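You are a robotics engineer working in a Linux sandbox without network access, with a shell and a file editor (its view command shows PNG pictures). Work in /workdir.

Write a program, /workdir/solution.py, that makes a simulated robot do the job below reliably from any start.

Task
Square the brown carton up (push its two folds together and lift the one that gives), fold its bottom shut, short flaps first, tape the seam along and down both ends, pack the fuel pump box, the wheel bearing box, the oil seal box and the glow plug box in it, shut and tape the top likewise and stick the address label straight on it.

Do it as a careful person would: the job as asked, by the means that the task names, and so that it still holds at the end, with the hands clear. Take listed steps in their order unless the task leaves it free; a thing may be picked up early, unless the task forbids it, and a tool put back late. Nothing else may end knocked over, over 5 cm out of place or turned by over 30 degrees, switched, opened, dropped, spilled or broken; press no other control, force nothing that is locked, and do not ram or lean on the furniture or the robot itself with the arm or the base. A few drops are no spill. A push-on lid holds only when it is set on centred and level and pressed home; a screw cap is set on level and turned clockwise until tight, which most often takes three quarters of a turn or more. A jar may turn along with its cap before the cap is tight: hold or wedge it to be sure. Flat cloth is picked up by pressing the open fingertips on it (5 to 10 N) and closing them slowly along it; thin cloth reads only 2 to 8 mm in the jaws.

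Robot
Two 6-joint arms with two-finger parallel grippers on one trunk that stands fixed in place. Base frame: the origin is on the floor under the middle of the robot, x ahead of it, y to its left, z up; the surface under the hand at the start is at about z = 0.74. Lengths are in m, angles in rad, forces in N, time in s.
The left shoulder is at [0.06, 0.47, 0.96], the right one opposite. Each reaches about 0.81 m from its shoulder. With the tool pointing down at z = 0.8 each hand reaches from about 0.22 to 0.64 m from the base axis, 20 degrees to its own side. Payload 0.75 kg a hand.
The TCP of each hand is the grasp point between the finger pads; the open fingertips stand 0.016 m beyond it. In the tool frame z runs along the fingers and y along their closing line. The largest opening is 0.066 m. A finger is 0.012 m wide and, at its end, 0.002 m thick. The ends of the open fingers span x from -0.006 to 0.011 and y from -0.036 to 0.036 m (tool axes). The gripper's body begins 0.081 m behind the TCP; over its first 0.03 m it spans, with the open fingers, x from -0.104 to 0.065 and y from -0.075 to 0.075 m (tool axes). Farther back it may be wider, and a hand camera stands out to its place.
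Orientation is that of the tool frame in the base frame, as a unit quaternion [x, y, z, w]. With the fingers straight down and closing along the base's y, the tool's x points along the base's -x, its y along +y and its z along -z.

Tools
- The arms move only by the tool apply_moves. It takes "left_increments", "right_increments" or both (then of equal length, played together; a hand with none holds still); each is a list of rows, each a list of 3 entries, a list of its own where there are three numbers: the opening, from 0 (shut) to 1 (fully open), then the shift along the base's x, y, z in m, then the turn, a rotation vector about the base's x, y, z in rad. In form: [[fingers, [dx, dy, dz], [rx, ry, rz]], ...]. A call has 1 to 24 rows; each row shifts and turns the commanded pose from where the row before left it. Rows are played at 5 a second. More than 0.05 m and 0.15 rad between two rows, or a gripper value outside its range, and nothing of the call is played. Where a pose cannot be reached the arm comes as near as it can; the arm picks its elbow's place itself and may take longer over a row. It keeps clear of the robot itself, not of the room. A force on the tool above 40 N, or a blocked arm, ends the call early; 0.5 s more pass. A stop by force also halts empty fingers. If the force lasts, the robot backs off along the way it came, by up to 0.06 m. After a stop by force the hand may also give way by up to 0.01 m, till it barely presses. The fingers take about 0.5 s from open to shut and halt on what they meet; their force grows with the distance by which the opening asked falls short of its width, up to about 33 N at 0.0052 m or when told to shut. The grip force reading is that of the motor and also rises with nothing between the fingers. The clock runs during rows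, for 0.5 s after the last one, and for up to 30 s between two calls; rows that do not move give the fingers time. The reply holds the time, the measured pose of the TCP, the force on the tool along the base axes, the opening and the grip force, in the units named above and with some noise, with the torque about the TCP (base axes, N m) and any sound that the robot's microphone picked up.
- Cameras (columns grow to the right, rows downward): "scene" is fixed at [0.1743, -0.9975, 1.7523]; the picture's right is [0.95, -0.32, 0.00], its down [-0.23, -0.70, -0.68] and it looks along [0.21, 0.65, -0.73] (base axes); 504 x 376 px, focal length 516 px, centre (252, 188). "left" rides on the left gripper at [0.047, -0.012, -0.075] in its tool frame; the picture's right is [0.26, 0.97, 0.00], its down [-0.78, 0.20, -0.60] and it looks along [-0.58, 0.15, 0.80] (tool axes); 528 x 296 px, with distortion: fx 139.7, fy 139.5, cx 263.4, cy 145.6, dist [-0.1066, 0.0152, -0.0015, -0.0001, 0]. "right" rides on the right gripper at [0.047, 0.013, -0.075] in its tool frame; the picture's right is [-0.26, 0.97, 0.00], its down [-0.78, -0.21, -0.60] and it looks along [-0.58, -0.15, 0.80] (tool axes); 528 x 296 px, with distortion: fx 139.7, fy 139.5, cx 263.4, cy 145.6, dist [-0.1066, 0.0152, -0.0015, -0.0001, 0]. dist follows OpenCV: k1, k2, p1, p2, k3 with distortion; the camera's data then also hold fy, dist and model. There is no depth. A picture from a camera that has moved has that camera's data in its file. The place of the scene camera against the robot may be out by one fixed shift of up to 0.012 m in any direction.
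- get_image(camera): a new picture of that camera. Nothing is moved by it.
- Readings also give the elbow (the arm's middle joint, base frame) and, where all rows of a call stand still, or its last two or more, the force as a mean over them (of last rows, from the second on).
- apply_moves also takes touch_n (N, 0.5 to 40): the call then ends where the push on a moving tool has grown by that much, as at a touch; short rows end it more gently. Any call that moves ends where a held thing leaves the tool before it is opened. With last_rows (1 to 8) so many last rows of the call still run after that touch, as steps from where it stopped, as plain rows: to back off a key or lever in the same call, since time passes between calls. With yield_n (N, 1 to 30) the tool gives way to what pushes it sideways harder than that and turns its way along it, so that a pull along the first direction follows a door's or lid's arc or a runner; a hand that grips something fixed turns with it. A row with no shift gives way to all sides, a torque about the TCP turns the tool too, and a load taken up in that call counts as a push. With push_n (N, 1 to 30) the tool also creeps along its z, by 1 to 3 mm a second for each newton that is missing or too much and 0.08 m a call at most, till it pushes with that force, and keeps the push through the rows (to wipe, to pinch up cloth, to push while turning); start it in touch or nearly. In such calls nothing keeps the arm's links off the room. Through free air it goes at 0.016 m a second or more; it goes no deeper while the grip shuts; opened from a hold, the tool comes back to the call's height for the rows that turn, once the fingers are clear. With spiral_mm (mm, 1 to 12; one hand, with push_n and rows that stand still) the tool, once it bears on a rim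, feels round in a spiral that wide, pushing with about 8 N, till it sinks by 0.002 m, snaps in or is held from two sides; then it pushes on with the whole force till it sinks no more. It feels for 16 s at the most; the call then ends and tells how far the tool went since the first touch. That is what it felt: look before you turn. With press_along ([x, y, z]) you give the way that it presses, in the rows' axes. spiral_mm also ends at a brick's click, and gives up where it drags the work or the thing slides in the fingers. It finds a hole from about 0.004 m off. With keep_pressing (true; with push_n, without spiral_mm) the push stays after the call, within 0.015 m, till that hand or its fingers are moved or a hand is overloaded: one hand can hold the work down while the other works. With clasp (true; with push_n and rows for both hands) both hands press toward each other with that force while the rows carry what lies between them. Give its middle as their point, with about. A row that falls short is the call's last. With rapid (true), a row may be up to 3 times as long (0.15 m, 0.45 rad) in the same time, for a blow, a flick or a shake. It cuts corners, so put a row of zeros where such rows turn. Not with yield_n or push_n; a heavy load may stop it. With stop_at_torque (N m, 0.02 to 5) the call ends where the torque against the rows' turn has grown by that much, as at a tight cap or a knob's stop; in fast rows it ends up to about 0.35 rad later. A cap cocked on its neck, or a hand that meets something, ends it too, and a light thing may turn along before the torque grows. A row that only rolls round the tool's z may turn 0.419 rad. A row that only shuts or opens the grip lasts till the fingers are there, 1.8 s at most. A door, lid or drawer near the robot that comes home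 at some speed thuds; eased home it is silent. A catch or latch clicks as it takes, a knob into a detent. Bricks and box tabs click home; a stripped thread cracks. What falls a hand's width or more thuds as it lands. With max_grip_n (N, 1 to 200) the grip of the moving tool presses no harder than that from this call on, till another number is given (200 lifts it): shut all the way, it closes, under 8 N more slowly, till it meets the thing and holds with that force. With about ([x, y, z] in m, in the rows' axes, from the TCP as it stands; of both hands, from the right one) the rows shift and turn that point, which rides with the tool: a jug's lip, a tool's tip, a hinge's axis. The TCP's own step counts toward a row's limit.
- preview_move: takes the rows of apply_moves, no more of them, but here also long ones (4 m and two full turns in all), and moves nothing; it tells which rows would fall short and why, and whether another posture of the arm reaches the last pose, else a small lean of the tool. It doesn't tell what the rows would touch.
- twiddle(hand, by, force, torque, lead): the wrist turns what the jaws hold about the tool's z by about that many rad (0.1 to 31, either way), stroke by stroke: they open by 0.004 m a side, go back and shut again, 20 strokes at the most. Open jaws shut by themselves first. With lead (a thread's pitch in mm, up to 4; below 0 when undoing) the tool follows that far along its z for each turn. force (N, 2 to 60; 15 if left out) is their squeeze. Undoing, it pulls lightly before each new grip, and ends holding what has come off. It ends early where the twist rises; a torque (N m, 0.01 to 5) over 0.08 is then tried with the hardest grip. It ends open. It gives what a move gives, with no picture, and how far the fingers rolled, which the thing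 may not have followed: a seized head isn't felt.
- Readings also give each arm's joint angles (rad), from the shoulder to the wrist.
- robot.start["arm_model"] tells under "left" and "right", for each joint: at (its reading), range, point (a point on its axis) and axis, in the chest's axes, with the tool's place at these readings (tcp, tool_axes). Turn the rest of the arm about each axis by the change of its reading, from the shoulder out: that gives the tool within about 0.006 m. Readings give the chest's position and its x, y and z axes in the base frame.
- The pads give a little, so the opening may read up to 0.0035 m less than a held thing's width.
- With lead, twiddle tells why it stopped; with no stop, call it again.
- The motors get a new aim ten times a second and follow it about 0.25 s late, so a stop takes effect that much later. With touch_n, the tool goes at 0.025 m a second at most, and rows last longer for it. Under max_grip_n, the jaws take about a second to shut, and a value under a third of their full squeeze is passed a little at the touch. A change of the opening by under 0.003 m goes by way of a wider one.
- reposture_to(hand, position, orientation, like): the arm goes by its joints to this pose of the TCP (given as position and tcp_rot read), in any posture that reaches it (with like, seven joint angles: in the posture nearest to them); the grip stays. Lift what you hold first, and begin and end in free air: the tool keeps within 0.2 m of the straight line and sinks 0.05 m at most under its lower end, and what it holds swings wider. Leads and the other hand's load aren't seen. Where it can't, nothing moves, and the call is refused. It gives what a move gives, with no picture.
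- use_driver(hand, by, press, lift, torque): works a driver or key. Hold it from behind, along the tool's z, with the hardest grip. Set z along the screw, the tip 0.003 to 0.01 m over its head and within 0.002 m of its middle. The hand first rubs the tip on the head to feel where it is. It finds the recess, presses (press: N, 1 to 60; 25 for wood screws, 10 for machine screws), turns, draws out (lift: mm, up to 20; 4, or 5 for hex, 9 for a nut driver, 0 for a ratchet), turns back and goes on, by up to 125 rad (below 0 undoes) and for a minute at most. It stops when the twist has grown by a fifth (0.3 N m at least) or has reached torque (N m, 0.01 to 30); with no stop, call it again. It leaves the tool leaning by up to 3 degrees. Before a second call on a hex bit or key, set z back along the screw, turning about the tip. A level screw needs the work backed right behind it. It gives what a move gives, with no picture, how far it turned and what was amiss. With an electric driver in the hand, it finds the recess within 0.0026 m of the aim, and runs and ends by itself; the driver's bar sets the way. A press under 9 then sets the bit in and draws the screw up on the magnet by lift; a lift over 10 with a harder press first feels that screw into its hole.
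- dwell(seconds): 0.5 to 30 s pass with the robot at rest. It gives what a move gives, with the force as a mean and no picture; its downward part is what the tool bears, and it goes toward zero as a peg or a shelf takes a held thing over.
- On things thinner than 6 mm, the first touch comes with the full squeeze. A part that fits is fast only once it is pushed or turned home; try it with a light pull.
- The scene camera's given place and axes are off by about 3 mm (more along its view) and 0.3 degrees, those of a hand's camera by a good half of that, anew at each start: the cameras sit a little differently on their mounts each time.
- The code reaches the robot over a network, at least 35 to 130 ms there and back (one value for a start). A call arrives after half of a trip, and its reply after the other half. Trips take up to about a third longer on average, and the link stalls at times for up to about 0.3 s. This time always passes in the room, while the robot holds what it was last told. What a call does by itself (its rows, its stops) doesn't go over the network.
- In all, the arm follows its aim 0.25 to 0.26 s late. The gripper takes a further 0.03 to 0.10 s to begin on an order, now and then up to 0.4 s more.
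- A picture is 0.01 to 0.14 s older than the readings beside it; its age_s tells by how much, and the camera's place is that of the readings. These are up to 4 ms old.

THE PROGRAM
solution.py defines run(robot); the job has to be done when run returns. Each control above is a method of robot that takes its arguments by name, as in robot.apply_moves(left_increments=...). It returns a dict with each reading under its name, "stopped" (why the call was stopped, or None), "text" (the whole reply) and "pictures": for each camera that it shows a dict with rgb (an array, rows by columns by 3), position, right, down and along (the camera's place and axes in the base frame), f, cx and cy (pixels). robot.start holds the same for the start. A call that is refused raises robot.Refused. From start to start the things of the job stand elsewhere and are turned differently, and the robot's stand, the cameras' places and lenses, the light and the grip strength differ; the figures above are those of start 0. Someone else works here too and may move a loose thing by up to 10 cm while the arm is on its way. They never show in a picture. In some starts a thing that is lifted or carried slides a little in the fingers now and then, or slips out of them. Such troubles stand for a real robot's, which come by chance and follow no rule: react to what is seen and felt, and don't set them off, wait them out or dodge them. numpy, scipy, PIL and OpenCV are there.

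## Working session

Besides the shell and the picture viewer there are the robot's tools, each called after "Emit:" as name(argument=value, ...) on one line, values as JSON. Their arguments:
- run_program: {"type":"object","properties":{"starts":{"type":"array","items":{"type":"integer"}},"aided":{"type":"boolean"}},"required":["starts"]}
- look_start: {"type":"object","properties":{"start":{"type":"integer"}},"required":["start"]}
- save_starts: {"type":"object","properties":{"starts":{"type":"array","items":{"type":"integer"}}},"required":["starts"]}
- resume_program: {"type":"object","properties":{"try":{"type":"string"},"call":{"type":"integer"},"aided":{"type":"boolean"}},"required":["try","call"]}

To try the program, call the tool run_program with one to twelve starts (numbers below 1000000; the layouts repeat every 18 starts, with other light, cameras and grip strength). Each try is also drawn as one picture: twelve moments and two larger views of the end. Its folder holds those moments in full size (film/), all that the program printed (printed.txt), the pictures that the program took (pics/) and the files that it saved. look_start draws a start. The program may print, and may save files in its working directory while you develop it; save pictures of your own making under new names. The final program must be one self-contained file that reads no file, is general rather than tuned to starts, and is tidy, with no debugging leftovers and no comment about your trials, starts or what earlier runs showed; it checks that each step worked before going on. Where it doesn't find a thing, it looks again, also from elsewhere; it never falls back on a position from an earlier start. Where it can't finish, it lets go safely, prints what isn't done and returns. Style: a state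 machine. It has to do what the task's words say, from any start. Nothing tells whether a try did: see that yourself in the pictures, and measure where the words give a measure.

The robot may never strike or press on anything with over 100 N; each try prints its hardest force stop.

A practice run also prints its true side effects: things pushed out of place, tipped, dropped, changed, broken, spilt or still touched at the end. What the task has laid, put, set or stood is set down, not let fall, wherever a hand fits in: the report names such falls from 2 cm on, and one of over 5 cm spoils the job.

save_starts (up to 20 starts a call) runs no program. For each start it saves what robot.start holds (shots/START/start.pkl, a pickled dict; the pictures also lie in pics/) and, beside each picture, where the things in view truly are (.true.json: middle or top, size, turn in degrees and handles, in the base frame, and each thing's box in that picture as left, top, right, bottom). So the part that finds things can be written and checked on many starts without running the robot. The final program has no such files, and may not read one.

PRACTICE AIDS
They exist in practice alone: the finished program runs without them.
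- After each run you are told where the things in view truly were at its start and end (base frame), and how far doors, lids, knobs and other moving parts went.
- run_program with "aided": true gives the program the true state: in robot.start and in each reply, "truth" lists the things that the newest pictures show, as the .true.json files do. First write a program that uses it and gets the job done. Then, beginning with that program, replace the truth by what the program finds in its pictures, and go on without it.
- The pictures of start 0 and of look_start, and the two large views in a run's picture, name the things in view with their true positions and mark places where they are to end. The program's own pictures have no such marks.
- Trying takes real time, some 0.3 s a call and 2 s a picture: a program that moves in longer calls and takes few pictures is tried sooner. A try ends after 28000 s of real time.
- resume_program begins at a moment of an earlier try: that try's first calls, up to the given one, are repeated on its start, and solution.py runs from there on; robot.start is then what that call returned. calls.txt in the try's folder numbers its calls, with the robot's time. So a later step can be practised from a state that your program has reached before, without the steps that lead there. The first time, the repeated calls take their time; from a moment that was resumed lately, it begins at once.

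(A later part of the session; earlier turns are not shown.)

Emit:
run_program(starts=[112,113,114,115,116,117,118,119,120,121,122,123])

```text
start 112: the program ran to its end; ended at 2747 s after 1809 calls; force stops 0; side effects: none; picture: runs/107_start112/film.png
truly, at the start (base frame, m): fuel pump box middle [0.499, 0.108, 0.76], turned -65.0 degrees; brown carton inside top [0.43, -0.177, 0.818], turned -90.0 degrees; wheel bearing box middle [0.361, -0.005, 0.752], turned 19.0 degrees; oil seal box middle [0.504, -0.023, 0.756], turned 6.0 degrees; glow plug box middle [0.37, 0.138, 0.754], turned -94.0 degrees; address label middle [0.61, 0.083, 0.815], turned -90.0 degrees; brown carton back bottom flap middle [0.386, -0.327, 0.751], turned to 0.0 degrees (shut 90.0, open 0.0); brown carton front bottom flap middle [0.386, -0.177, 0.742], turned to 0.0 degrees (shut 90.0, open 0.0); brown carton left bottom flap middle [0.39, -0.142, 0.748], turned to 0.0 degrees (shut 90.0, open 0.0); brown carton right bottom flap middle [0.39, -0.362, 0.744], turned to -0.0 degrees (shut 90.0, open 0.0); brown carton back wall middle [0.475, -0.327, 0.751], turned to 178.0 degrees (shut 90.0, open 0.0); brown carton left wall middle [0.475, -0.142, 0.748], turned to 2.0 degrees (shut 90.0, open 0.0); brown carton right wall middle [0.475, -0.362, 0.744], turned to 2.0 degrees (shut 90.0, open 0.0); label feeder middle [0.636, 0.083, 0.777], turned -90.0 degrees; brown carton back top flap middle [0.564, -0.327, 0.751], turned to 0.0 degrees (shut 90.0, open 0.0); brown carton left top flap middle [0.56, -0.142, 0.748], turned to 0.0 degrees (shut 90.0, open 0.0)
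truly, at the end (base frame, m): brown carton middle [0.441, -0.159, 0.792], turned -27.0 degrees; address label middle [0.396, -0.195, 0.845], turned -117.0 degrees; red tape gun middle [0.54, -0.604, 0.769], turned 7.0 degrees; brown carton back wall middle [0.376, -0.298, 0.792], turned to 92.4 degrees (shut 90.0, open 0.0); brown carton back top flap middle [0.394, -0.264, 0.843], turned to 90.0 degrees (shut 90.0, open 0.0); label feeder middle [0.636, 0.083, 0.777], turned -90.0 degrees; brown carton right top flap middle [0.474, -0.263, 0.839], turned to 89.7 degrees (shut 90.0, open 0.0)
truly, parts that move: brown carton back bottom flap turns from 90 (shut) to 0 (open) degrees: 0 at the start, -24.1 to 90.3 on the way, 90 at the end; brown carton front bottom flap turns from 90 (shut) to 0 (open) degrees: 0 at the start, -5.8 to 90.4 on the way, 90 at the end; brown carton left bottom flap turns from 90 (shut) to 0 (open) degrees: 0 at the start, 0 to 118 on the way, 89.7 at the end; brown carton right bottom flap turns from 90 (shut) to 0 (open) degrees: -0 at the start, -0 to 112.3 on the way, 89.7 at the end; brown carton back wall turns from 90 (shut) to 0 (open) degrees: 178 at the start, 45 to 178 on the way, 92.4 at the end; brown carton left wall turns from 90 (shut) to 0 (open) degrees: 2 at the start, 2 to 135 on the way, 87.6 at the end; brown carton right wall turns from 90 (shut) to 0 (open) degrees: 2 at the start, 2 to 135 on the way, 87.6 at the end; brown carton back top flap turns from 90 (shut) to 0 (open) degrees: 0 at the start, -45.1 to 90.3 on the way, 90 at the end
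put_gun_back: a move was cut short (stopped in row 1 (right hand): the held thing left the tool; the commanded pose is now the measured one)
recover: the tape gun does not lie ready
recover: the tape gun does not lie ready
recover: the tape gun does not lie ready
recover: the tape gun does not lie ready
recover: the tape gun does not lie ready
recover: the tape gun does not lie ready
slide_gun: a move was cut short (stopped in row 6 (right hand): the held thing left the tool; the commanded pose is now the measured one)
take_gun: a move was cut short (stopped in row 10 (right hand): the held thing left the tool; the commanded pose is now the measured one)
tape: a move was cut short (stopped in row 14 (right hand): the held thing left the tool; the commanded pose is now the measured one)
take_gun: the tape gun has slipped out of the hand
recover: a move was cut short (stopped in row 1 (right hand): the held thing left the tool; the commanded pose is now the measured one)

start 113: the program ran to its end; ended at 1319 s after 899 calls; force stops 0; side effects: none; picture: runs/107_start113/film.png
truly, at the start (base frame, m): fuel pump box middle [0.428, 0.136, 0.76], turned -9.0 degrees; brown carton inside top [0.38, -0.227, 0.818], turned -90.0 degrees; wheel bearing box middle [0.529, -0.08, 0.752], turned -93.0 degrees; oil seal box middle [0.429, -0.041, 0.756], turned -59.0 degrees; glow plug box middle [0.442, 0.051, 0.754], turned 169.0 degrees; address label middle [0.56, 0.033, 0.815], turned -90.0 degrees; label feeder middle [0.586, 0.033, 0.777], turned -90.0 degrees; brown carton back bottom flap middle [0.336, -0.377, 0.751], turned to 0.0 degrees (shut 90.0, open 0.0); brown carton back wall middle [0.425, -0.377, 0.751], turned to 178.0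 degrees (shut 90.0, open 0.0); brown carton right bottom flap middle [0.34, -0.412, 0.744], turned to -0.0 degrees (shut 90.0, open 0.0); brown carton right wall middle [0.425, -0.412, 0.744], turned to 2.0 degrees (shut 90.0, open 0.0); brown carton left bottom flap middle [0.34, -0.192, 0.748], turned to 0.0 degrees (shut 90.0, open 0.0); brown carton left wall middle [0.425, -0.192, 0.748], turned to 2.0 degrees (shut 90.0, open 0.0); brown carton back top flap middle [0.514, -0.377, 0.751], turned to 0.0 degrees (shut 90.0, open 0.0); brown carton front bottom flap middle [0.336, -0.227, 0.742], turned to 0.0 degrees (shut 90.0, open 0.0); brown carton left top flap middle [0.51, -0.192, 0.748], turned to 0.0 degrees (shut 90.0, open 0.0)
truly, at the end (base frame, m): brown carton middle [0.416, -0.144, 0.792], turned -31.0 degrees; address label middle [0.393, -0.194, 0.845], turned -120.0 degrees; brown carton right top flap middle [0.442, -0.251, 0.839], turned to 89.7 degrees (shut 90.0, open 0.0); brown carton back top flap middle [0.363, -0.247, 0.843], turned to 90.0 degrees (shut 90.0, open 0.0); brown carton right wall middle [0.476, -0.269, 0.792], turned to 87.4 degrees (shut 90.0, open 0.0); brown carton front top flap middle [0.397, -0.177, 0.843], turned to 90.0 degrees (shut 90.0, open 0.0); brown carton back wall middle [0.343, -0.28, 0.792], turned to 92.6 degrees (shut 90.0, open 0.0); brown carton left top flap middle [0.317, -0.173, 0.839], turned to 89.7 degrees (shut 90.0, open 0.0); brown carton left wall middle [0.284, -0.155, 0.792], turned to 87.4 degrees (shut 90.0, open 0.0); label feeder middle [0.586, 0.033, 0.777], turned -90.0 degrees; red tape gun middle [0.478, -0.64, 0.769], turned 10.0 degrees; leaflet middle [0.799, -0.302,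 0.873], turned -90.0 degrees
truly, parts that move: brown carton back bottom flap turns from 90 (shut) to 0 (open) degrees: 0 at the start, -20.5 to 90.3 on the way, 90 at the end; brown carton back wall turns from 90 (shut) to 0 (open) degrees: 178 at the start, 45 to 178 on the way, 92.6 at the end; brown carton right bottom flap turns from 90 (shut) to 0 (open) degrees: -0 at the start, -0.1 to 112.8 on the way, 89.7 at the end; brown carton right wall turns from 90 (shut) to 0 (open) degrees: 2 at the start, 2 to 135 on the way, 87.4 at the end; brown carton left bottom flap turns from 90 (shut) to 0 (open) degrees: 0 at the start, 0 to 119.1 on the way, 89.7 at the end; brown carton left wall turns from 90 (shut) to 0 (open) degrees: 2 at the start, 2 to 135 on the way, 87.4 at the end; brown carton back top flap turns from 90 (shut) to 0 (open) degrees: 0 at the start, -46.2 to 90.3 on the way, 90 at the end; brown carton front bottom flap turns from 90 (shut) to 0 (open) degrees: 0 at the start, -5.5 to 90.4 on the way, 90 at the end
pack: a move was cut short (stopped in row 4 (left hand): the held thing left the tool; the commanded pose is now the measured one)

start 114: the program ran to its end; ended at 1336 s after 961 calls; force stops 0; side effects: none; picture: runs/107_start114/film.png
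truly, at the start (base frame, m): brown carton middle [0.476, -0.153, 0.742], turned -83.0 degrees; fuel pump box middle [0.494, 0.2, 0.76], turned -114.0 degrees; brown carton inside top [0.432, -0.158, 0.818], turned -83.0 degrees; wheel bearing box middle [0.39, 0.116, 0.752], turned -63.0 degrees; oil seal box middle [0.478, 0.039, 0.756], turned 173.0 degrees; glow plug box middle [0.392, 0.223, 0.754], turned 106.0 degrees; address label middle [0.6, 0.175, 0.815], turned -97.0 degrees; brown carton left bottom flap middle [0.387, -0.129, 0.748], turned to 0.0 degrees (shut 90.0, open 0.0); brown carton front bottom flap middle [0.388, -0.164, 0.742], turned to 0.0 degrees (shut 90.0, open 0.0); brown carton back bottom flap middle [0.406, -0.313, 0.751], turned to 0.0 degrees (shut 90.0, open 0.0); brown carton left wall middle [0.471, -0.118, 0.748], turned to 2.0 degrees (shut 90.0, open 0.0); brown carton back wall middle [0.495, -0.301, 0.751], turned to 178.0 degrees (shut 90.0, open 0.0); label feeder middle [0.625, 0.172, 0.777], turned -97.0 degrees; brown carton left top flap middle [0.556, -0.107, 0.748], turned to 0.0 degrees (shut 90.0, open 0.0); brown carton front top flap middle [0.564, -0.142, 0.742], turned to 0.0 degrees (shut 90.0, open 0.0); brown carton back top flap middle [0.583, -0.29, 0.751], turned to 0.0 degrees (shut 90.0, open 0.0)
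truly, at the end (base frame, m): brown carton middle [0.439, -0.139, 0.792], turned -31.0 degrees; address label middle [0.416, -0.188, 0.845], turned -122.0 degrees; brown carton back top flap middle [0.386, -0.241, 0.843], turned to 90.1 degrees (shut 90.0, open 0.0); brown carton left top flap middle [0.34, -0.168, 0.839], turned to 89.9 degrees (shut 90.0, open 0.0); brown carton front top flap middle [0.419, -0.172, 0.843], turned to 90.2 degrees (shut 90.0, open 0.0); brown carton back wall middle [0.366, -0.274, 0.792], turned to 92.5 degrees (shut 90.0, open 0.0); brown carton left wall middle [0.306, -0.15, 0.792], turned to 87.5 degrees (shut 90.0, open 0.0); red tape gun middle [0.566, -0.547, 0.769], turned 9.0 degrees
truly, parts that move: brown carton left bottom flap turns from 90 (shut) to 0 (open) degrees: 0 at the start, 0 to 116 on the way, 89.7 at the end; brown carton front bottom flap turns from 90 (shut) to 0 (open) degrees: 0 at the start, -5.7 to 90.4 on the way, 90 at the end; brown carton back bottom flap turns from 90 (shut) to 0 (open) degrees: 0 at the start, -26.8 to 90.3 on the way, 90 at the end; brown carton left wall turns from 90 (shut) to 0 (open) degrees: 2 at the start, 2 to 135 on the way, 87.5 at the end; brown carton back wall turns from 90 (shut) to 0 (open) degrees: 178 at the start, 45 to 178 on the way, 92.5 at the end; brown carton left top flap turns from 90 (shut) to 0 (open) degrees: 0 at the start, -1.2 to 110.8 on the way, 89.9 at the end; brown carton front top flap turns from 90 (shut) to 0 (open) degrees: 0 at the start, -34.2 to 90.4 on the way, 90.2 at the end; brown carton back top flap turns from 90 (shut) to 0 (open) degrees: 0 at the start, -46.6 to 90.3 on the way, 90.1 at the end

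start 115: the program ran to its end; ended at 1287 s after 867 calls; force stops 0; side effects: none; picture: runs/107_start115/film.png
truly, at the start (base frame, m): fuel pump box middle [0.479, 0.196, 0.76], turned 88.0 degrees; brown carton inside top [0.374, -0.138, 0.818], turned -67.0 degrees; wheel bearing box middle [0.303, 0.066, 0.752], turned -91.0 degrees; oil seal box middle [0.476, 0.097, 0.756], turned 156.0 degrees; glow plug box middle [0.396, 0.1, 0.754], turned -90.0 degrees; address label middle [0.589, 0.177, 0.815], turned -89.0 degrees; brown carton left wall middle [0.401, -0.089, 0.748], turned to 2.0 degrees (shut 90.0, open 0.0); brown carton left top flap middle [0.479, -0.056, 0.748], turned to 0.0 degrees (shut 90.0, open 0.0); brown carton left bottom flap middle [0.323, -0.122, 0.748], turned to 0.0 degrees (shut 90.0, open 0.0); brown carton front bottom flap middle [0.333, -0.155, 0.742], turned to 0.0 degrees (shut 90.0, open 0.0); brown carton front top flap middle [0.497, -0.086, 0.742], turned to 0.0 degrees (shut 90.0, open 0.0); label feeder middle [0.615, 0.177, 0.777], turned -89.0 degrees; brown carton back bottom flap middle [0.391, -0.294, 0.751], turned to 0.0 degrees (shut 90.0, open 0.0); brown carton back wall middle [0.473, -0.259, 0.751], turned to 178.0 degrees (shut 90.0, open 0.0); brown carton back top flap middle [0.555, -0.225, 0.751], turned to 0.0 degrees (shut 90.0, open 0.0)
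truly, at the end (base frame, m): brown carton middle [0.42, -0.136, 0.792], turned -31.0 degrees; address label middle [0.398, -0.183, 0.845], turned -122.0 degrees; label feeder middle [0.615, 0.177, 0.777], turned -89.0 degrees; red tape gun middle [0.516, -0.488, 0.769], turned 11.0 degrees; folded blue t-shirt middle [0.459, -0.897, 0.769], turned -89.0 degrees; folded blue t-shirt middle [0.476, -0.892, 0.749], turned -91.0 degrees; brown carton back wall middle [0.345, -0.27, 0.792], turned to 92.5 degrees (shut 90.0, open 0.0); brown carton back top flap middle [0.365, -0.238, 0.843], turned to 90.2 degrees (shut 90.0, open 0.0)
truly, parts that move: brown carton left wall turns from 90 (shut) to 0 (open) degrees: 2 at the start, 2 to 135 on the way, 87.5 at the end; brown carton left top flap turns from 90 (shut) to 0 (open) degrees: 0 at the start, -1.1 to 110.6 on the way, 89.9 at the end; brown carton left bottom flap turns from 90 (shut) to 0 (open) degrees: 0 at the start, 0 to 113.3 on the way, 89.7 at the end; brown carton front bottom flap turns from 90 (shut) to 0 (open) degrees: 0 at the start, -5 to 90.3 on the way, 90 at the end; brown carton front top flap turns from 90 (shut) to 0 (open) degrees: 0 at the start, -35.3 to 90.4 on the way, 90.2 at the end; brown carton back bottom flap turns from 90 (shut) to 0 (open) degrees: 0 at the start, -24.7 to 90.3 on the way, 90 at the end; brown carton back wall turns from 90 (shut) to 0 (open) degrees: 178 at the start, 45 to 178 on the way, 92.5 at the end; brown carton back top flap turns from 90 (shut) to 0 (open) degrees: 0 at the start, -46 to 90.3 on the way, 90.2 at the end

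start 116: the program ran to its end; ended at 1247 s after 818 calls; force stops 1, the hardest at 42 N; side effects: none; picture: runs/107_start116/film.png
truly, at the start (base frame, m): fuel pump box middle [0.439, 0.286, 0.76], turned 167.0 degrees; brown carton inside top [0.379, -0.099, 0.818], turned -97.0 degrees; wheel bearing box middle [0.324, 0.098, 0.752], turned 89.0 degrees; oil seal box middle [0.437, 0.179, 0.756], turned -123.0 degrees; glow plug box middle [0.328, 0.198, 0.754], turned -11.0 degrees; address label middle [0.561, 0.187, 0.815], turned -66.0 degrees; label feeder middle [0.585, 0.198, 0.777], turned -66.0 degrees; brown carton left bottom flap middle [0.344, -0.059, 0.748], turned to 0.0 degrees (shut 90.0, open 0.0); brown carton front bottom flap middle [0.335, -0.093, 0.742], turned to 0.0 degrees (shut 90.0, open 0.0); brown carton back bottom flap middle [0.317, -0.242, 0.751], turned to 0.0 degrees (shut 90.0, open 0.0); brown carton left wall middle [0.428, -0.069, 0.748], turned to 2.0 degrees (shut 90.0, open 0.0); brown carton right bottom flap middle [0.316, -0.277, 0.744], turned to -0.0 degrees (shut 90.0, open 0.0); brown carton back wall middle [0.405, -0.253, 0.751], turned to 178.0 degrees (shut 90.0, open 0.0); brown carton left top flap middle [0.512, -0.08, 0.748], turned to 0.0 degrees (shut 90.0, open 0.0); brown carton right wall middle [0.401, -0.288, 0.744], turned to 2.0 degrees (shut 90.0, open 0.0); brown carton front top flap middle [0.512, -0.115, 0.742], turned to 0.0 degrees (shut 90.0, open 0.0)
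truly, at the end (base frame, m): brown carton middle [0.337, -0.021, 0.866], turned 161.0 degrees; fuel pump box middle [0.439, 0.286, 0.76], turned 167.0 degrees; wheel bearing box middle [0.324, 0.098, 0.752], turned 89.0 degrees; oil seal box middle [0.437, 0.179, 0.756], turned -123.0 degrees; glow plug box middle [0.328, 0.198, 0.754], turned -11.0 degrees; address label middle [0.561, 0.187, 0.815], turned -66.0 degrees; brown carton front bottom flap middle [0.327, -0.05, 0.94], turned to 52.9 degrees (shut 90.0, open 0.0); label feeder middle [0.585, 0.198, 0.777], turned -66.0 degrees; folded blue t-shirt middle [0.459, -0.847, 0.769], turned -89.0 degrees; brown carton right bottom flap middle [0.238, -0.07, 0.914], turned to 88.7 degrees (shut 90.0, open 0.0); brown carton front top flap middle [0.336, -0.022, 0.778], turned to 1.8 degrees (shut 90.0, open 0.0); folded blue t-shirt middle [0.476, -0.842, 0.749], turned -91.0 degrees; brown carton left bottom flap middle [0.379, -0.115, 0.914], turned to 88.7 degrees (shut 90.0, open 0.0); brown carton back bottom flap middle [0.291, -0.136, 0.941], turned to 52.2 degrees (shut 90.0, open 0.0); red tape gun middle [0.568, -0.467, 0.769], turned 12.0 degrees; brown carton left wall middle [0.414, -0.129, 0.866], turned to 87.5 degrees (shut 90.0, open 0.0)
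truly, parts that move: brown carton left bottom flap turns from 90 (shut) to 0 (open) degrees: 0 at the start, 0 to 114 on the way, 88.7 at the end; brown carton front bottom flap turns from 90 (shut) to 0 (open) degrees: 0 at the start, -6.7 to 90.4 on the way, 52.9 at the end; brown carton back bottom flap turns from 90 (shut) to 0 (open) degrees: 0 at the start, -29.2 to 90.3 on the way, 52.2 at the end; brown carton left wall turns from 90 (shut) to 0 (open) degrees: 2 at the start, 2 to 135 on the way, 87.5 at the end; brown carton right bottom flap turns from 90 (shut) to 0 (open) degrees: -0 at the start, -0 to 113.4 on the way, 88.7 at the end; brown carton back wall turns from 90 (shut) to 0 (open) degrees: 178 at the start, 45 to 178 on the way, 92.5 at the end; brown carton left top flap turns from 90 (shut) to 0 (open) degrees: 0 at the start, -0.8 to 0 on the way, -0.5 at the end; brown carton right wall turns from 90 (shut) to 0 (open) degrees: 2 at the start, 2 to 135 on the way, 87.5 at the end
fold_long: a move was cut short (stopped in row 3 (left hand): the force on the tool passed its limit at 42 N (the readings are from after the stop); the commanded pose is now the measured one)
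tape: the roller does not bear on the carton's wall
shut: the right arm does not reach [ 0.41 -0.19  1.01]
shut: the right arm does not reach [ 0.42 -0.19  1.01]
fold_long: the right arm does not reach [ 0.4  -0.13  1.12]
fold_long: the right arm does not reach [ 0.41 -0.13  1.12]
fold_long: the right arm does not reach [ 0.41 -0.13  1.12]
fold_long: the right arm does not reach [ 0.4  -0.13  1.12]
fold_long: the right arm does not reach [ 0.42 -0.13  1.12]
Not done: fold and tape its bottom, pack the fuel pump box, pack the wheel bearing box, pack the oil seal box, pack the glow plug box, fold and tape its top, stick the label straight on it

start 117: the program ran to its end; ended at 1237 s after 907 calls; force stops 0; side effects: none; picture: runs/107_start117/film.png
truly, at the start (base frame, m): fuel pump box middle [0.417, 0.181, 0.76], turned 72.0 degrees; brown carton inside top [0.356, -0.153, 0.818], turned -85.0 degrees; wheel bearing box middle [0.298, 0.028, 0.752], turned -1.0 degrees; oil seal box middle [0.415, 0.045, 0.756], turned -101.0 degrees; glow plug box middle [0.3, 0.14, 0.754], turned 82.0 degrees; address label middle [0.539, 0.17, 0.815], turned -105.0 degrees; brown carton left bottom flap middle [0.312, -0.122, 0.748], turned to 0.0 degrees (shut 90.0, open 0.0); brown carton front bottom flap middle [0.312, -0.157, 0.742], turned to 0.0 degrees (shut 90.0, open 0.0); brown carton left wall middle [0.397, -0.114, 0.748], turned to 2.0 degrees (shut 90.0, open 0.0); brown carton left top flap middle [0.481, -0.106, 0.748], turned to 0.0 degrees (shut 90.0, open 0.0); brown carton back bottom flap middle [0.326, -0.306, 0.751], turned to 0.0 degrees (shut 90.0, open 0.0); brown carton front top flap middle [0.489, -0.141,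 0.742], turned to 0.0 degrees (shut 90.0, open 0.0); brown carton back wall middle [0.414, -0.298, 0.751], turned to 178.0 degrees (shut 90.0, open 0.0); brown carton right bottom flap middle [0.333, -0.341, 0.744], turned to -0.0 degrees (shut 90.0, open 0.0); brown carton right wall middle [0.417, -0.333, 0.744], turned to 2.0 degrees (shut 90.0, open 0.0); brown carton back top flap middle [0.503, -0.29, 0.751], turned to 0.0 degrees (shut 90.0, open 0.0)
truly, at the end (base frame, m): brown carton middle [0.413, -0.133, 0.792], turned -29.0 degrees; address label middle [0.391, -0.182, 0.845], turned -120.0 degrees; red tape gun middle [0.443, -0.571, 0.769], turned 16.0 degrees; label feeder middle [0.564, 0.163, 0.777], turned -105.0 degrees; folded blue t-shirt middle [0.409, -0.897, 0.769], turned -89.0 degrees; folded blue t-shirt middle [0.426, -0.892, 0.749], turned -91.0 degrees; brown carton back wall middle [0.344, -0.27, 0.792], turned to 92.5 degrees (shut 90.0, open 0.0); brown carton back top flap middle [0.362, -0.237, 0.843], turned to 89.9 degrees (shut 90.0, open 0.0)
truly, parts that move: brown carton left bottom flap turns from 90 (shut) to 0 (open) degrees: 0 at the start, 0 to 114 on the way, 89.7 at the end; brown carton front bottom flap turns from 90 (shut) to 0 (open) degrees: 0 at the start, -6.6 to 90.4 on the way, 90 at the end; brown carton left wall turns from 90 (shut) to 0 (open) degrees: 2 at the start, 2 to 135 on the way, 87.5 at the end; brown carton left top flap turns from 90 (shut) to 0 (open) degrees: 0 at the start, -1.3 to 110.7 on the way, 89.7 at the end; brown carton back bottom flap turns from 90 (shut) to 0 (open) degrees: 0 at the start, -30.1 to 90.3 on the way, 90 at the end; brown carton front top flap turns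 from 90 (shut) to 0 (open) degrees: 0 at the start, -35.3 to 90.4 on the way, 90 at the end; brown carton back wall turns from 90 (shut) to 0 (open) degrees: 178 at the start, 45 to 178 on the way, 92.5 at the end; brown carton right bottom flap turns from 90 (shut) to 0 (open) degrees: -0 at the start, -0 to 117 on the way, 89.7 at the end

start 118: the program ran to its end; ended at 1428 s after 1021 calls; force stops 0; side effects: none; picture: runs/107_start118/film.png
truly, at the start (base frame, m): fuel pump box middle [0.47, 0.12, 0.76], turned 12.0 degrees; brown carton inside top [0.49, -0.197, 0.818], turned -83.0 degrees; wheel bearing box middle [0.358, -0.015, 0.752], turned -20.0 degrees; oil seal box middle [0.456, 0.023, 0.756], turned 52.0 degrees; glow plug box middle [0.332, 0.099, 0.754], turned 115.0 degrees; address label middle [0.583, 0.069, 0.815], turned -75.0 degrees; brown carton left bottom flap middle [0.446, -0.167, 0.748], turned to 0.0 degrees (shut 90.0, open 0.0); brown carton front bottom flap middle [0.446, -0.203, 0.742], turned to 0.0 degrees (shut 90.0, open 0.0); brown carton left wall middle [0.53, -0.157, 0.748], turned to 2.0 degrees (shut 90.0, open 0.0); brown carton back bottom flap middle [0.465, -0.351, 0.751], turned to 0.0 degrees (shut 90.0, open 0.0); brown carton right bottom flap middle [0.473, -0.386, 0.744], turned to -0.0 degrees (shut 90.0, open 0.0); brown carton back wall middle [0.553, -0.34, 0.751], turned to 178.0 degrees (shut 90.0, open 0.0); brown carton left top flap middle [0.614, -0.146, 0.748], turned to 0.0 degrees (shut 90.0, open 0.0); brown carton front top flap middle [0.623, -0.181, 0.742], turned to 0.0 degrees (shut 90.0, open 0.0); brown carton right wall middle [0.557, -0.375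, 0.744], turned to 2.0 degrees (shut 90.0, open 0.0); label feeder middle [0.608, 0.075, 0.777], turned -75.0 degrees
truly, at the end (base frame, m): brown carton middle [0.418, -0.155, 0.792], turned -29.0 degrees; address label middle [0.397, -0.209, 0.845], turned -118.0 degrees; brown carton right top flap middle [0.447, -0.261, 0.839], turned to 89.8 degrees (shut 90.0, open 0.0); brown carton back top flap middle [0.367, -0.259, 0.843], turned to 90.0 degrees (shut 90.0, open 0.0); brown carton front top flap middle [0.399, -0.188, 0.843], turned to 90.1 degrees (shut 90.0, open 0.0); brown carton right wall middle [0.481, -0.278, 0.792], turned to 87.6 degrees (shut 90.0, open 0.0); brown carton back wall middle [0.349, -0.292, 0.792], turned to 92.4 degrees (shut 90.0, open 0.0); brown carton left top flap middle [0.32, -0.186, 0.839], turned to 89.8 degrees (shut 90.0, open 0.0); brown carton left wall middle [0.286, -0.169, 0.792], turned to 87.6 degrees (shut 90.0, open 0.0); red tape gun middle [0.511, -0.571, 0.769], turned -4.0 degrees; label feeder middle [0.608, 0.075, 0.777], turned -75.0 degrees; leaflet middle [0.801, -0.374, 0.873], turned -87.0 degrees
truly, parts that move: brown carton left bottom flap turns from 90 (shut) to 0 (open) degrees: 0 at the start, 0 to 118.5 on the way, 89.7 at the end; brown carton front bottom flap turns from 90 (shut) to 0 (open) degrees: 0 at the start, -5.9 to 90.3 on the way, 90 at the end; brown carton left wall turns from 90 (shut) to 0 (open) degrees: 2 at the start, 2 to 135 on the way, 87.6 at the end; brown carton back bottom flap turns from 90 (shut) to 0 (open) degrees: 0 at the start, -29.7 to 90.3 on the way, 90 at the end; brown carton right bottom flap turns from 90 (shut) to 0 (open) degrees: -0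 at the start, -0 to 110.6 on the way, 89.7 at the end; brown carton back wall turns from 90 (shut) to 0 (open) degrees: 178 at the start, 45 to 178 on the way, 92.4 at the end; brown carton left top flap turns from 90 (shut) to 0 (open) degrees: 0 at the start, -1.1 to 110.6 on the way, 89.8 at the end; brown carton front top flap turns from 90 (shut) to 0 (open) degrees: 0 at the start, -34.6 to 90.4 on the way, 90.1 at the end

start 119: the program ran to its end; ended at 1152 s after 834 calls; force stops 0; side effects: none; picture: runs/107_start119/film.png
truly, at the start (base frame, m): brown carton middle [0.425, -0.127, 0.742], turned -90.0 degrees; fuel pump box middle [0.316, 0.161, 0.76], turned -22.0 degrees; brown carton inside top [0.38, -0.127, 0.818], turned -90.0 degrees; wheel bearing box middle [0.316, 0.049, 0.752], turned 42.0 degrees; oil seal box middle [0.459, 0.092, 0.756], turned 54.0 degrees; glow plug box middle [0.412, 0.264, 0.754], turned -177.0 degrees; address label middle [0.56, 0.133, 0.815], turned -90.0 degrees; brown carton left wall middle [0.425, -0.092, 0.748], turned to 2.0 degrees (shut 90.0, open 0.0); brown carton left bottom flap middle [0.34, -0.092, 0.748], turned to 0.0 degrees (shut 90.0, open 0.0); brown carton front bottom flap middle [0.336, -0.127, 0.742], turned to 0.0 degrees (shut 90.0, open 0.0); brown carton back wall middle [0.425, -0.277, 0.751], turned to 178.0 degrees (shut 90.0, open 0.0); brown carton back bottom flap middle [0.336, -0.277, 0.751], turned to 0.0 degrees (shut 90.0, open 0.0); brown carton left top flap middle [0.51, -0.092, 0.748], turned to 0.0 degrees (shut 90.0, open 0.0); brown carton front top flap middle [0.514, -0.127, 0.742], turned to 0.0 degrees (shut 90.0, open 0.0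); brown carton right wall middle [0.425, -0.312, 0.744], turned to 2.0 degrees (shut 90.0, open 0.0); brown carton right bottom flap middle [0.34, -0.312, 0.744], turned to -0.0 degrees (shut 90.0, open 0.0)
truly, at the end (base frame, m): brown carton middle [0.42, -0.133, 0.792], turned -28.0 degrees; address label middle [0.399, -0.182, 0.845], turned -118.0 degrees; red tape gun middle [0.473, -0.542, 0.769], turned 10.0 degrees; label feeder middle [0.586, 0.133, 0.777], turned -90.0 degrees; folded blue t-shirt middle [0.459, -0.897, 0.769], turned -89.0 degrees; folded blue t-shirt middle [0.476, -0.892, 0.749], turned -91.0 degrees; brown carton back wall middle [0.353, -0.272, 0.792], turned to 92.5 degrees (shut 90.0, open 0.0); brown carton back top flap middle [0.371, -0.238, 0.843], turned to 90.0 degrees (shut 90.0, open 0.0)
truly, parts that move: brown carton left wall turns from 90 (shut) to 0 (open) degrees: 2 at the start, 2 to 135 on the way, 87.5 at the end; brown carton left bottom flap turns from 90 (shut) to 0 (open) degrees: 0 at the start, 0 to 115.2 on the way, 89.7 at the end; brown carton front bottom flap turns from 90 (shut) to 0 (open) degrees: 0 at the start, -5.6 to 90.4 on the way, 90 at the end; brown carton back wall turns from 90 (shut) to 0 (open) degrees: 178 at the start, 45 to 178 on the way, 92.5 at the end; brown carton back bottom flap turns from 90 (shut) to 0 (open) degrees: 0 at the start, -26.7 to 90.3 on the way, 90 at the end; brown carton left top flap turns from 90 (shut) to 0 (open) degrees: 0 at the start, -1 to 110.6 on the way, 89.8 at the end; brown carton front top flap turns from 90 (shut) to 0 (open) degrees: 0 at the start, -34.1 to 90.4 on the way, 90.1 at the end; brown carton right wall turns from 90 (shut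) to 0 (open) degrees: 2 at the start, 2 to 135 on the way, 87.5 at the end

start 120: the program ran to its end; ended at 1314 s after 906 calls; force stops 0; side effects: none; picture: runs/107_start120/film.png
truly, at the start (base frame, m): brown carton middle [0.375, -0.18, 0.742], turned -112.0 degrees; fuel pump box middle [0.407, 0.208, 0.76], turned -153.0 degrees; brown carton inside top [0.334, -0.163, 0.818], turned -112.0 degrees; wheel bearing box middle [0.298, 0.024, 0.752], turned -158.0 degrees; oil seal box middle [0.388, 0.034, 0.756], turned -123.0 degrees; glow plug box middle [0.301, 0.192, 0.754], turned 70.0 degrees; address label middle [0.56, 0.119, 0.815], turned -70.0 degrees; brown carton left wall middle [0.388, -0.147, 0.748], turned to 2.0 degrees (shut 90.0, open 0.0); brown carton left bottom flap middle [0.309, -0.115, 0.748], turned to 0.0 degrees (shut 90.0, open 0.0); brown carton front bottom flap middle [0.293, -0.146, 0.742], turned to 0.0 degrees (shut 90.0, open 0.0); brown carton left top flap middle [0.467, -0.178, 0.748], turned to 0.0 degrees (shut 90.0, open 0.0); brown carton back wall middle [0.319, -0.319, 0.751], turned to 178.0 degrees (shut 90.0, open 0.0); brown carton front top flap middle [0.458, -0.213, 0.742], turned to 0.0 degrees (shut 90.0, open 0.0); label feeder middle [0.585, 0.128, 0.777], turned -70.0 degrees; brown carton back bottom flap middle [0.237, -0.286, 0.751], turned to 0.0 degrees (shut 90.0, open 0.0); brown carton back top flap middle [0.402, -0.352, 0.751], turned to 0.0 degrees (shut 90.0, open 0.0)
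truly, at the end (base frame, m): brown carton middle [0.398, -0.124, 0.792], turned -30.0 degrees; address label middle [0.374, -0.17, 0.845], turned -119.0 degrees; brown carton back top flap middle [0.347, -0.227, 0.843], turned to 90.0 degrees (shut 90.0, open 0.0); brown carton front top flap middle [0.379, -0.157, 0.843], turned to 90.1 degrees (shut 90.0, open 0.0); brown carton left top flap middle [0.299, -0.155, 0.839], turned to 89.8 degrees (shut 90.0, open 0.0); brown carton back wall middle [0.328, -0.261, 0.792], turned to 92.6 degrees (shut 90.0, open 0.0); brown carton left wall middle [0.265, -0.137, 0.792], turned to 87.4 degrees (shut 90.0, open 0.0); red tape gun middle [0.467, -0.517, 0.769], turned 4.0 degrees; leaflet middle [0.68, -0.201, 0.873], turned -104.0 degrees
truly, parts that move: brown carton left wall turns from 90 (shut) to 0 (open) degrees: 2 at the start, 2 to 135 on the way, 87.4 at the end; brown carton left bottom flap turns from 90 (shut) to 0 (open) degrees: 0 at the start, 0 to 111.9 on the way, 89.7 at the end; brown carton front bottom flap turns from 90 (shut) to 0 (open) degrees: 0 at the start, -5.7 to 90.4 on the way, 90 at the end; brown carton left top flap turns from 90 (shut) to 0 (open) degrees: 0 at the start, -0.7 to 110.7 on the way, 89.8 at the end; brown carton back wall turns from 90 (shut) to 0 (open) degrees: 178 at the start, 45 to 178 on the way, 92.6 at the end; brown carton front top flap turns from 90 (shut) to 0 (open) degrees: 0 at the start, -33 to 90.4 on the way, 90.1 at the end; brown carton back bottom flap turns from 90 (shut) to 0 (open) degrees: 0 at the start, -19 to 90.3 on the way, 90 at the end; brown carton back top flap turns from 90 (shut) to 0 (open) degrees: 0 at the start, -45.1 to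 90.3 on the way, 90 at the end
pack: a move was cut short (stopped in row 4 (right hand): the held thing left the tool; the commanded pose is now the measured one)

start 121: the program ran to its end; ended at 1178 s after 849 calls; force stops 0; side effects: none; picture: runs/107_start121/film.png
truly, at the start (base frame, m): fuel pump box middle [0.505, 0.169, 0.76], turned -177.0 degrees; brown carton inside top [0.43, -0.127, 0.818], turned -90.0 degrees; wheel bearing box middle [0.499, 0.244, 0.752], turned -80.0 degrees; oil seal box middle [0.547, 0.025, 0.756], turned 79.0 degrees; glow plug box middle [0.346, 0.204, 0.754], turned 92.0 degrees; address label middle [0.61, 0.133, 0.815], turned -90.0 degrees; brown carton left bottom flap middle [0.39, -0.092, 0.748], turned to 0.0 degrees (shut 90.0, open 0.0); brown carton front bottom flap middle [0.386, -0.127, 0.742], turned to 0.0 degrees (shut 90.0, open 0.0); brown carton left wall middle [0.475, -0.092, 0.748], turned to 2.0 degrees (shut 90.0, open 0.0); brown carton back bottom flap middle [0.386, -0.277, 0.751], turned to 0.0 degrees (shut 90.0, open 0.0); brown carton right bottom flap middle [0.39, -0.312, 0.744], turned to -0.0 degrees (shut 90.0, open 0.0); brown carton back wall middle [0.475, -0.277, 0.751], turned to 178.0 degrees (shut 90.0, open 0.0); brown carton left top flap middle [0.56, -0.092, 0.748], turned to 0.0 degrees (shut 90.0, open 0.0); brown carton front top flap middle [0.564, -0.127, 0.742], turned to 0.0 degrees (shut 90.0, open 0.0); brown carton right wall middle [0.475, -0.312, 0.744], turned to 2.0 degrees (shut 90.0, open 0.0); brown carton back top flap middle [0.564, -0.277, 0.751], turned to 0.0 degrees (shut 90.0, open 0.0)
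truly, at the end (base frame, m): brown carton middle [0.438, -0.128, 0.792], turned -29.0 degrees; address label middle [0.418, -0.175, 0.845], turned -118.0 degrees; brown carton right top flap middle [0.468, -0.234, 0.839], turned to 89.7 degrees (shut 90.0, open 0.0); brown carton back top flap middle [0.389, -0.233, 0.843], turned to 90.0 degrees (shut 90.0, open 0.0); brown carton front top flap middle [0.42, -0.162, 0.843], turned to 90.1 degrees (shut 90.0, open 0.0); brown carton right wall middle [0.502, -0.251, 0.792], turned to 87.5 degrees (shut 90.0, open 0.0); brown carton back wall middle [0.37, -0.266, 0.792], turned to 92.5 degrees (shut 90.0, open 0.0); brown carton left top flap middle [0.34, -0.16, 0.839], turned to 89.7 degrees (shut 90.0, open 0.0); red tape gun middle [0.524, -0.54, 0.769], turned 10.0 degrees; brown carton left wall middle [0.306, -0.144, 0.792], turned to 87.5 degrees (shut 90.0, open 0.0); label feeder middle [0.636, 0.133, 0.777], turned -90.0 degrees
truly, parts that move: brown carton left bottom flap turns from 90 (shut) to 0 (open) degrees: 0 at the start, 0 to 123.6 on the way, 89.7 at the end; brown carton front bottom flap turns from 90 (shut) to 0 (open) degrees: 0 at the start, -5.2 to 90.4 on the way, 90 at the end; brown carton left wall turns from 90 (shut) to 0 (open) degrees: 2 at the start, 2 to 135 on the way, 87.5 at the end; brown carton back bottom flap turns from 90 (shut) to 0 (open) degrees: 0 at the start, -23.4 to 90.3 on the way, 90 at the end; brown carton right bottom flap turns from 90 (shut) to 0 (open) degrees: -0 at the start, -0 to 111.4 on the way, 89.7 at the end; brown carton back wall turns from 90 (shut) to 0 (open) degrees: 178 at the start, 45 to 178 on the way, 92.5 at the end; brown carton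 left top flap turns from 90 (shut) to 0 (open) degrees: 0 at the start, -0.9 to 110.7 on the way, 89.7 at the end; brown carton front top flap turns from 90 (shut) to 0 (open) degrees: 0 at the start, -33.2 to 90.4 on the way, 90.1 at the end

start 122: the program ran to its end; ended at 1334 s after 949 calls; force stops 0; side effects: none; picture: runs/107_start122/film.png
truly, at the start (base frame, m): fuel pump box middle [0.413, 0.239, 0.76], turned -115.0 degrees; brown carton inside top [0.306, -0.124, 0.818], turned -74.0 degrees; wheel bearing box middle [0.344, 0.093, 0.752], turned -66.0 degrees; oil seal box middle [0.446, 0.082, 0.756], turned 154.0 degrees; glow plug box middle [0.298, 0.206, 0.754], turned 70.0 degrees; address label middle [0.553, 0.129, 0.815], turned -65.0 degrees; brown carton left bottom flap middle [0.258, -0.101, 0.748], turned to 0.0 degrees (shut 90.0, open 0.0); brown carton left wall middle [0.339, -0.078, 0.748], turned to 2.0 degrees (shut 90.0, open 0.0); brown carton left top flap middle [0.421, -0.055, 0.748], turned to 0.0 degrees (shut 90.0, open 0.0); brown carton front bottom flap middle [0.263, -0.136, 0.742], turned to 0.0 degrees (shut 90.0, open 0.0); label feeder middle [0.576, 0.139, 0.777], turned -65.0 degrees; brown carton front top flap middle [0.435, -0.088, 0.742], turned to 0.0 degrees (shut 90.0, open 0.0); brown carton back bottom flap middle [0.304, -0.28, 0.751], turned to 0.0 degrees (shut 90.0, open 0.0); brown carton back wall middle [0.389, -0.256, 0.751], turned to 178.0 degrees (shut 90.0, open 0.0); brown carton right bottom flap middle [0.317, -0.313, 0.744], turned to -0.0 degrees (shut 90.0, open 0.0); brown carton right wall middle [0.399, -0.29, 0.744], turned to 2.0 degrees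 (shut 90.0, open 0.0)
truly, at the end (base frame, m): address label middle [0.393, -0.18, 0.845], turned -118.0 degrees; red tape gun middle [0.47, -0.482, 0.769], turned 12.0 degrees; label feeder middle [0.576, 0.139, 0.777], turned -65.0 degrees; folded blue t-shirt middle [0.459, -0.847, 0.769], turned -89.0 degrees; folded blue t-shirt middle [0.476, -0.842, 0.749], turned -91.0 degrees; brown carton back wall middle [0.345, -0.269, 0.792], turned to 92.5 degrees (shut 90.0, open 0.0); brown carton back top flap middle [0.362, -0.235, 0.843], turned to 90.0 degrees (shut 90.0, open 0.0)
truly, parts that move: brown carton left bottom flap turns from 90 (shut) to 0 (open) degrees: 0 at the start, 0 to 117.7 on the way, 89.7 at the end; brown carton left wall turns from 90 (shut) to 0 (open) degrees: 2 at the start, 2 to 135 on the way, 87.5 at the end; brown carton left top flap turns from 90 (shut) to 0 (open) degrees: 0 at the start, -0.7 to 110.6 on the way, 89.7 at the end; brown carton front bottom flap turns from 90 (shut) to 0 (open) degrees: 0 at the start, -5.3 to 90.3 on the way, 90 at the end; brown carton front top flap turns from 90 (shut) to 0 (open) degrees: 0 at the start, -32 to 90.4 on the way, 90.1 at the end; brown carton back bottom flap turns from 90 (shut) to 0 (open) degrees: 0 at the start, -23.9 to 90.3 on the way, 90 at the end; brown carton back wall turns from 90 (shut) to 0 (open) degrees: 178 at the start, 45 to 178 on the way, 92.5 at the end; brown carton right bottom flap turns from 90 (shut) to 0 (open) degrees: -0 at the start, -0 to 113.5 on the way, 89.7 at the end
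pack: a move was cut short (stopped in row 7 (right hand): the held thing left the tool; the commanded pose is now the measured one)
pack: the glow plug box is not in the right hand
recover: a move was cut short (stopped in row 1 (right hand): the held thing left the tool; the commanded pose is now the measured one)

start 123: the program ran to its end; ended at 1185 s after 833 calls; force stops 0; side effects: none; picture: runs/107_start123/film.png
truly, at the start (base frame, m): brown carton middle [0.394, -0.104, 0.742], turned -85.0 degrees; fuel pump box middle [0.398, 0.248, 0.76], turned 63.0 degrees; brown carton inside top [0.349, -0.108, 0.818], turned -85.0 degrees; wheel bearing box middle [0.355, 0.085, 0.752], turned 81.0 degrees; oil seal box middle [0.44, 0.074, 0.756], turned -26.0 degrees; glow plug box middle [0.308, 0.261, 0.754], turned 99.0 degrees; address label middle [0.584, 0.118, 0.815], turned -98.0 degrees; brown carton back wall middle [0.406, -0.254, 0.751], turned to 178.0 degrees (shut 90.0, open 0.0); brown carton back bottom flap middle [0.317, -0.261, 0.751], turned to 0.0 degrees (shut 90.0, open 0.0); brown carton front bottom flap middle [0.305, -0.111, 0.742], turned to 0.0 degrees (shut 90.0, open 0.0); brown carton left wall middle [0.391, -0.069, 0.748], turned to 2.0 degrees (shut 90.0, open 0.0); brown carton left bottom flap middle [0.306, -0.076, 0.748], turned to 0.0 degrees (shut 90.0, open 0.0); brown carton back top flap middle [0.494, -0.246, 0.751], turned to 0.0 degrees (shut 90.0, open 0.0); brown carton front top flap middle [0.482, -0.097, 0.742], turned to 0.0 degrees (shut 90.0, open 0.0); brown carton left top flap middle [0.475, -0.062, 0.748], turned to 0.0 degrees (shut 90.0, open 0.0); label feeder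 middle [0.61, 0.115, 0.777], turned -98.0 degrees
truly, at the end (base frame, m): brown carton middle [0.422, -0.134, 0.792], turned -28.0 degrees; address label middle [0.404, -0.18, 0.845], turned -118.0 degrees; brown carton back top flap middle [0.373, -0.238, 0.843], turned to 90.1 degrees (shut 90.0, open 0.0); brown carton front top flap middle [0.404, -0.167, 0.843], turned to 90.2 degrees (shut 90.0, open 0.0); brown carton left top flap middle [0.324, -0.166, 0.839], turned to 89.9 degrees (shut 90.0, open 0.0); brown carton back wall middle [0.355, -0.272, 0.792], turned to 92.5 degrees (shut 90.0, open 0.0); brown carton left wall middle [0.29, -0.15, 0.792], turned to 87.5 degrees (shut 90.0, open 0.0); label feeder middle [0.61, 0.115, 0.777], turned -98.0 degrees; red tape gun middle [0.511, -0.515, 0.769], turned 8.0 degrees; leaflet middle [0.742, -0.192, 0.873], turned -79.0 degrees
truly, parts that move: brown carton back wall turns from 90 (shut) to 0 (open) degrees: 178 at the start, 45 to 178 on the way, 92.5 at the end; brown carton back bottom flap turns from 90 (shut) to 0 (open) degrees: 0 at the start, -25.5 to 90.3 on the way, 90 at the end; brown carton front bottom flap turns from 90 (shut) to 0 (open) degrees: 0 at the start, -5.6 to 90.4 on the way, 90 at the end; brown carton left wall turns from 90 (shut) to 0 (open) degrees: 2 at the start, 2 to 135 on the way, 87.5 at the end; brown carton left bottom flap turns from 90 (shut) to 0 (open) degrees: 0 at the start, 0 to 117.8 on the way, 89.7 at the end; brown carton back top flap turns from 90 (shut) to 0 (open) degrees: 0 at the start, -45.4 to 90.3 on the way, 90.1 at the end; brown carton front top flap turns from 90 (shut) to 0 (open) degrees: 0 at the start, -35.1 to 90.4 on the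 way, 90.2 at the end; brown carton left top flap turns from 90 (shut) to 0 (open) degrees: 0 at the start, -1.2 to 110.7 on the way, 89.9 at the end
```

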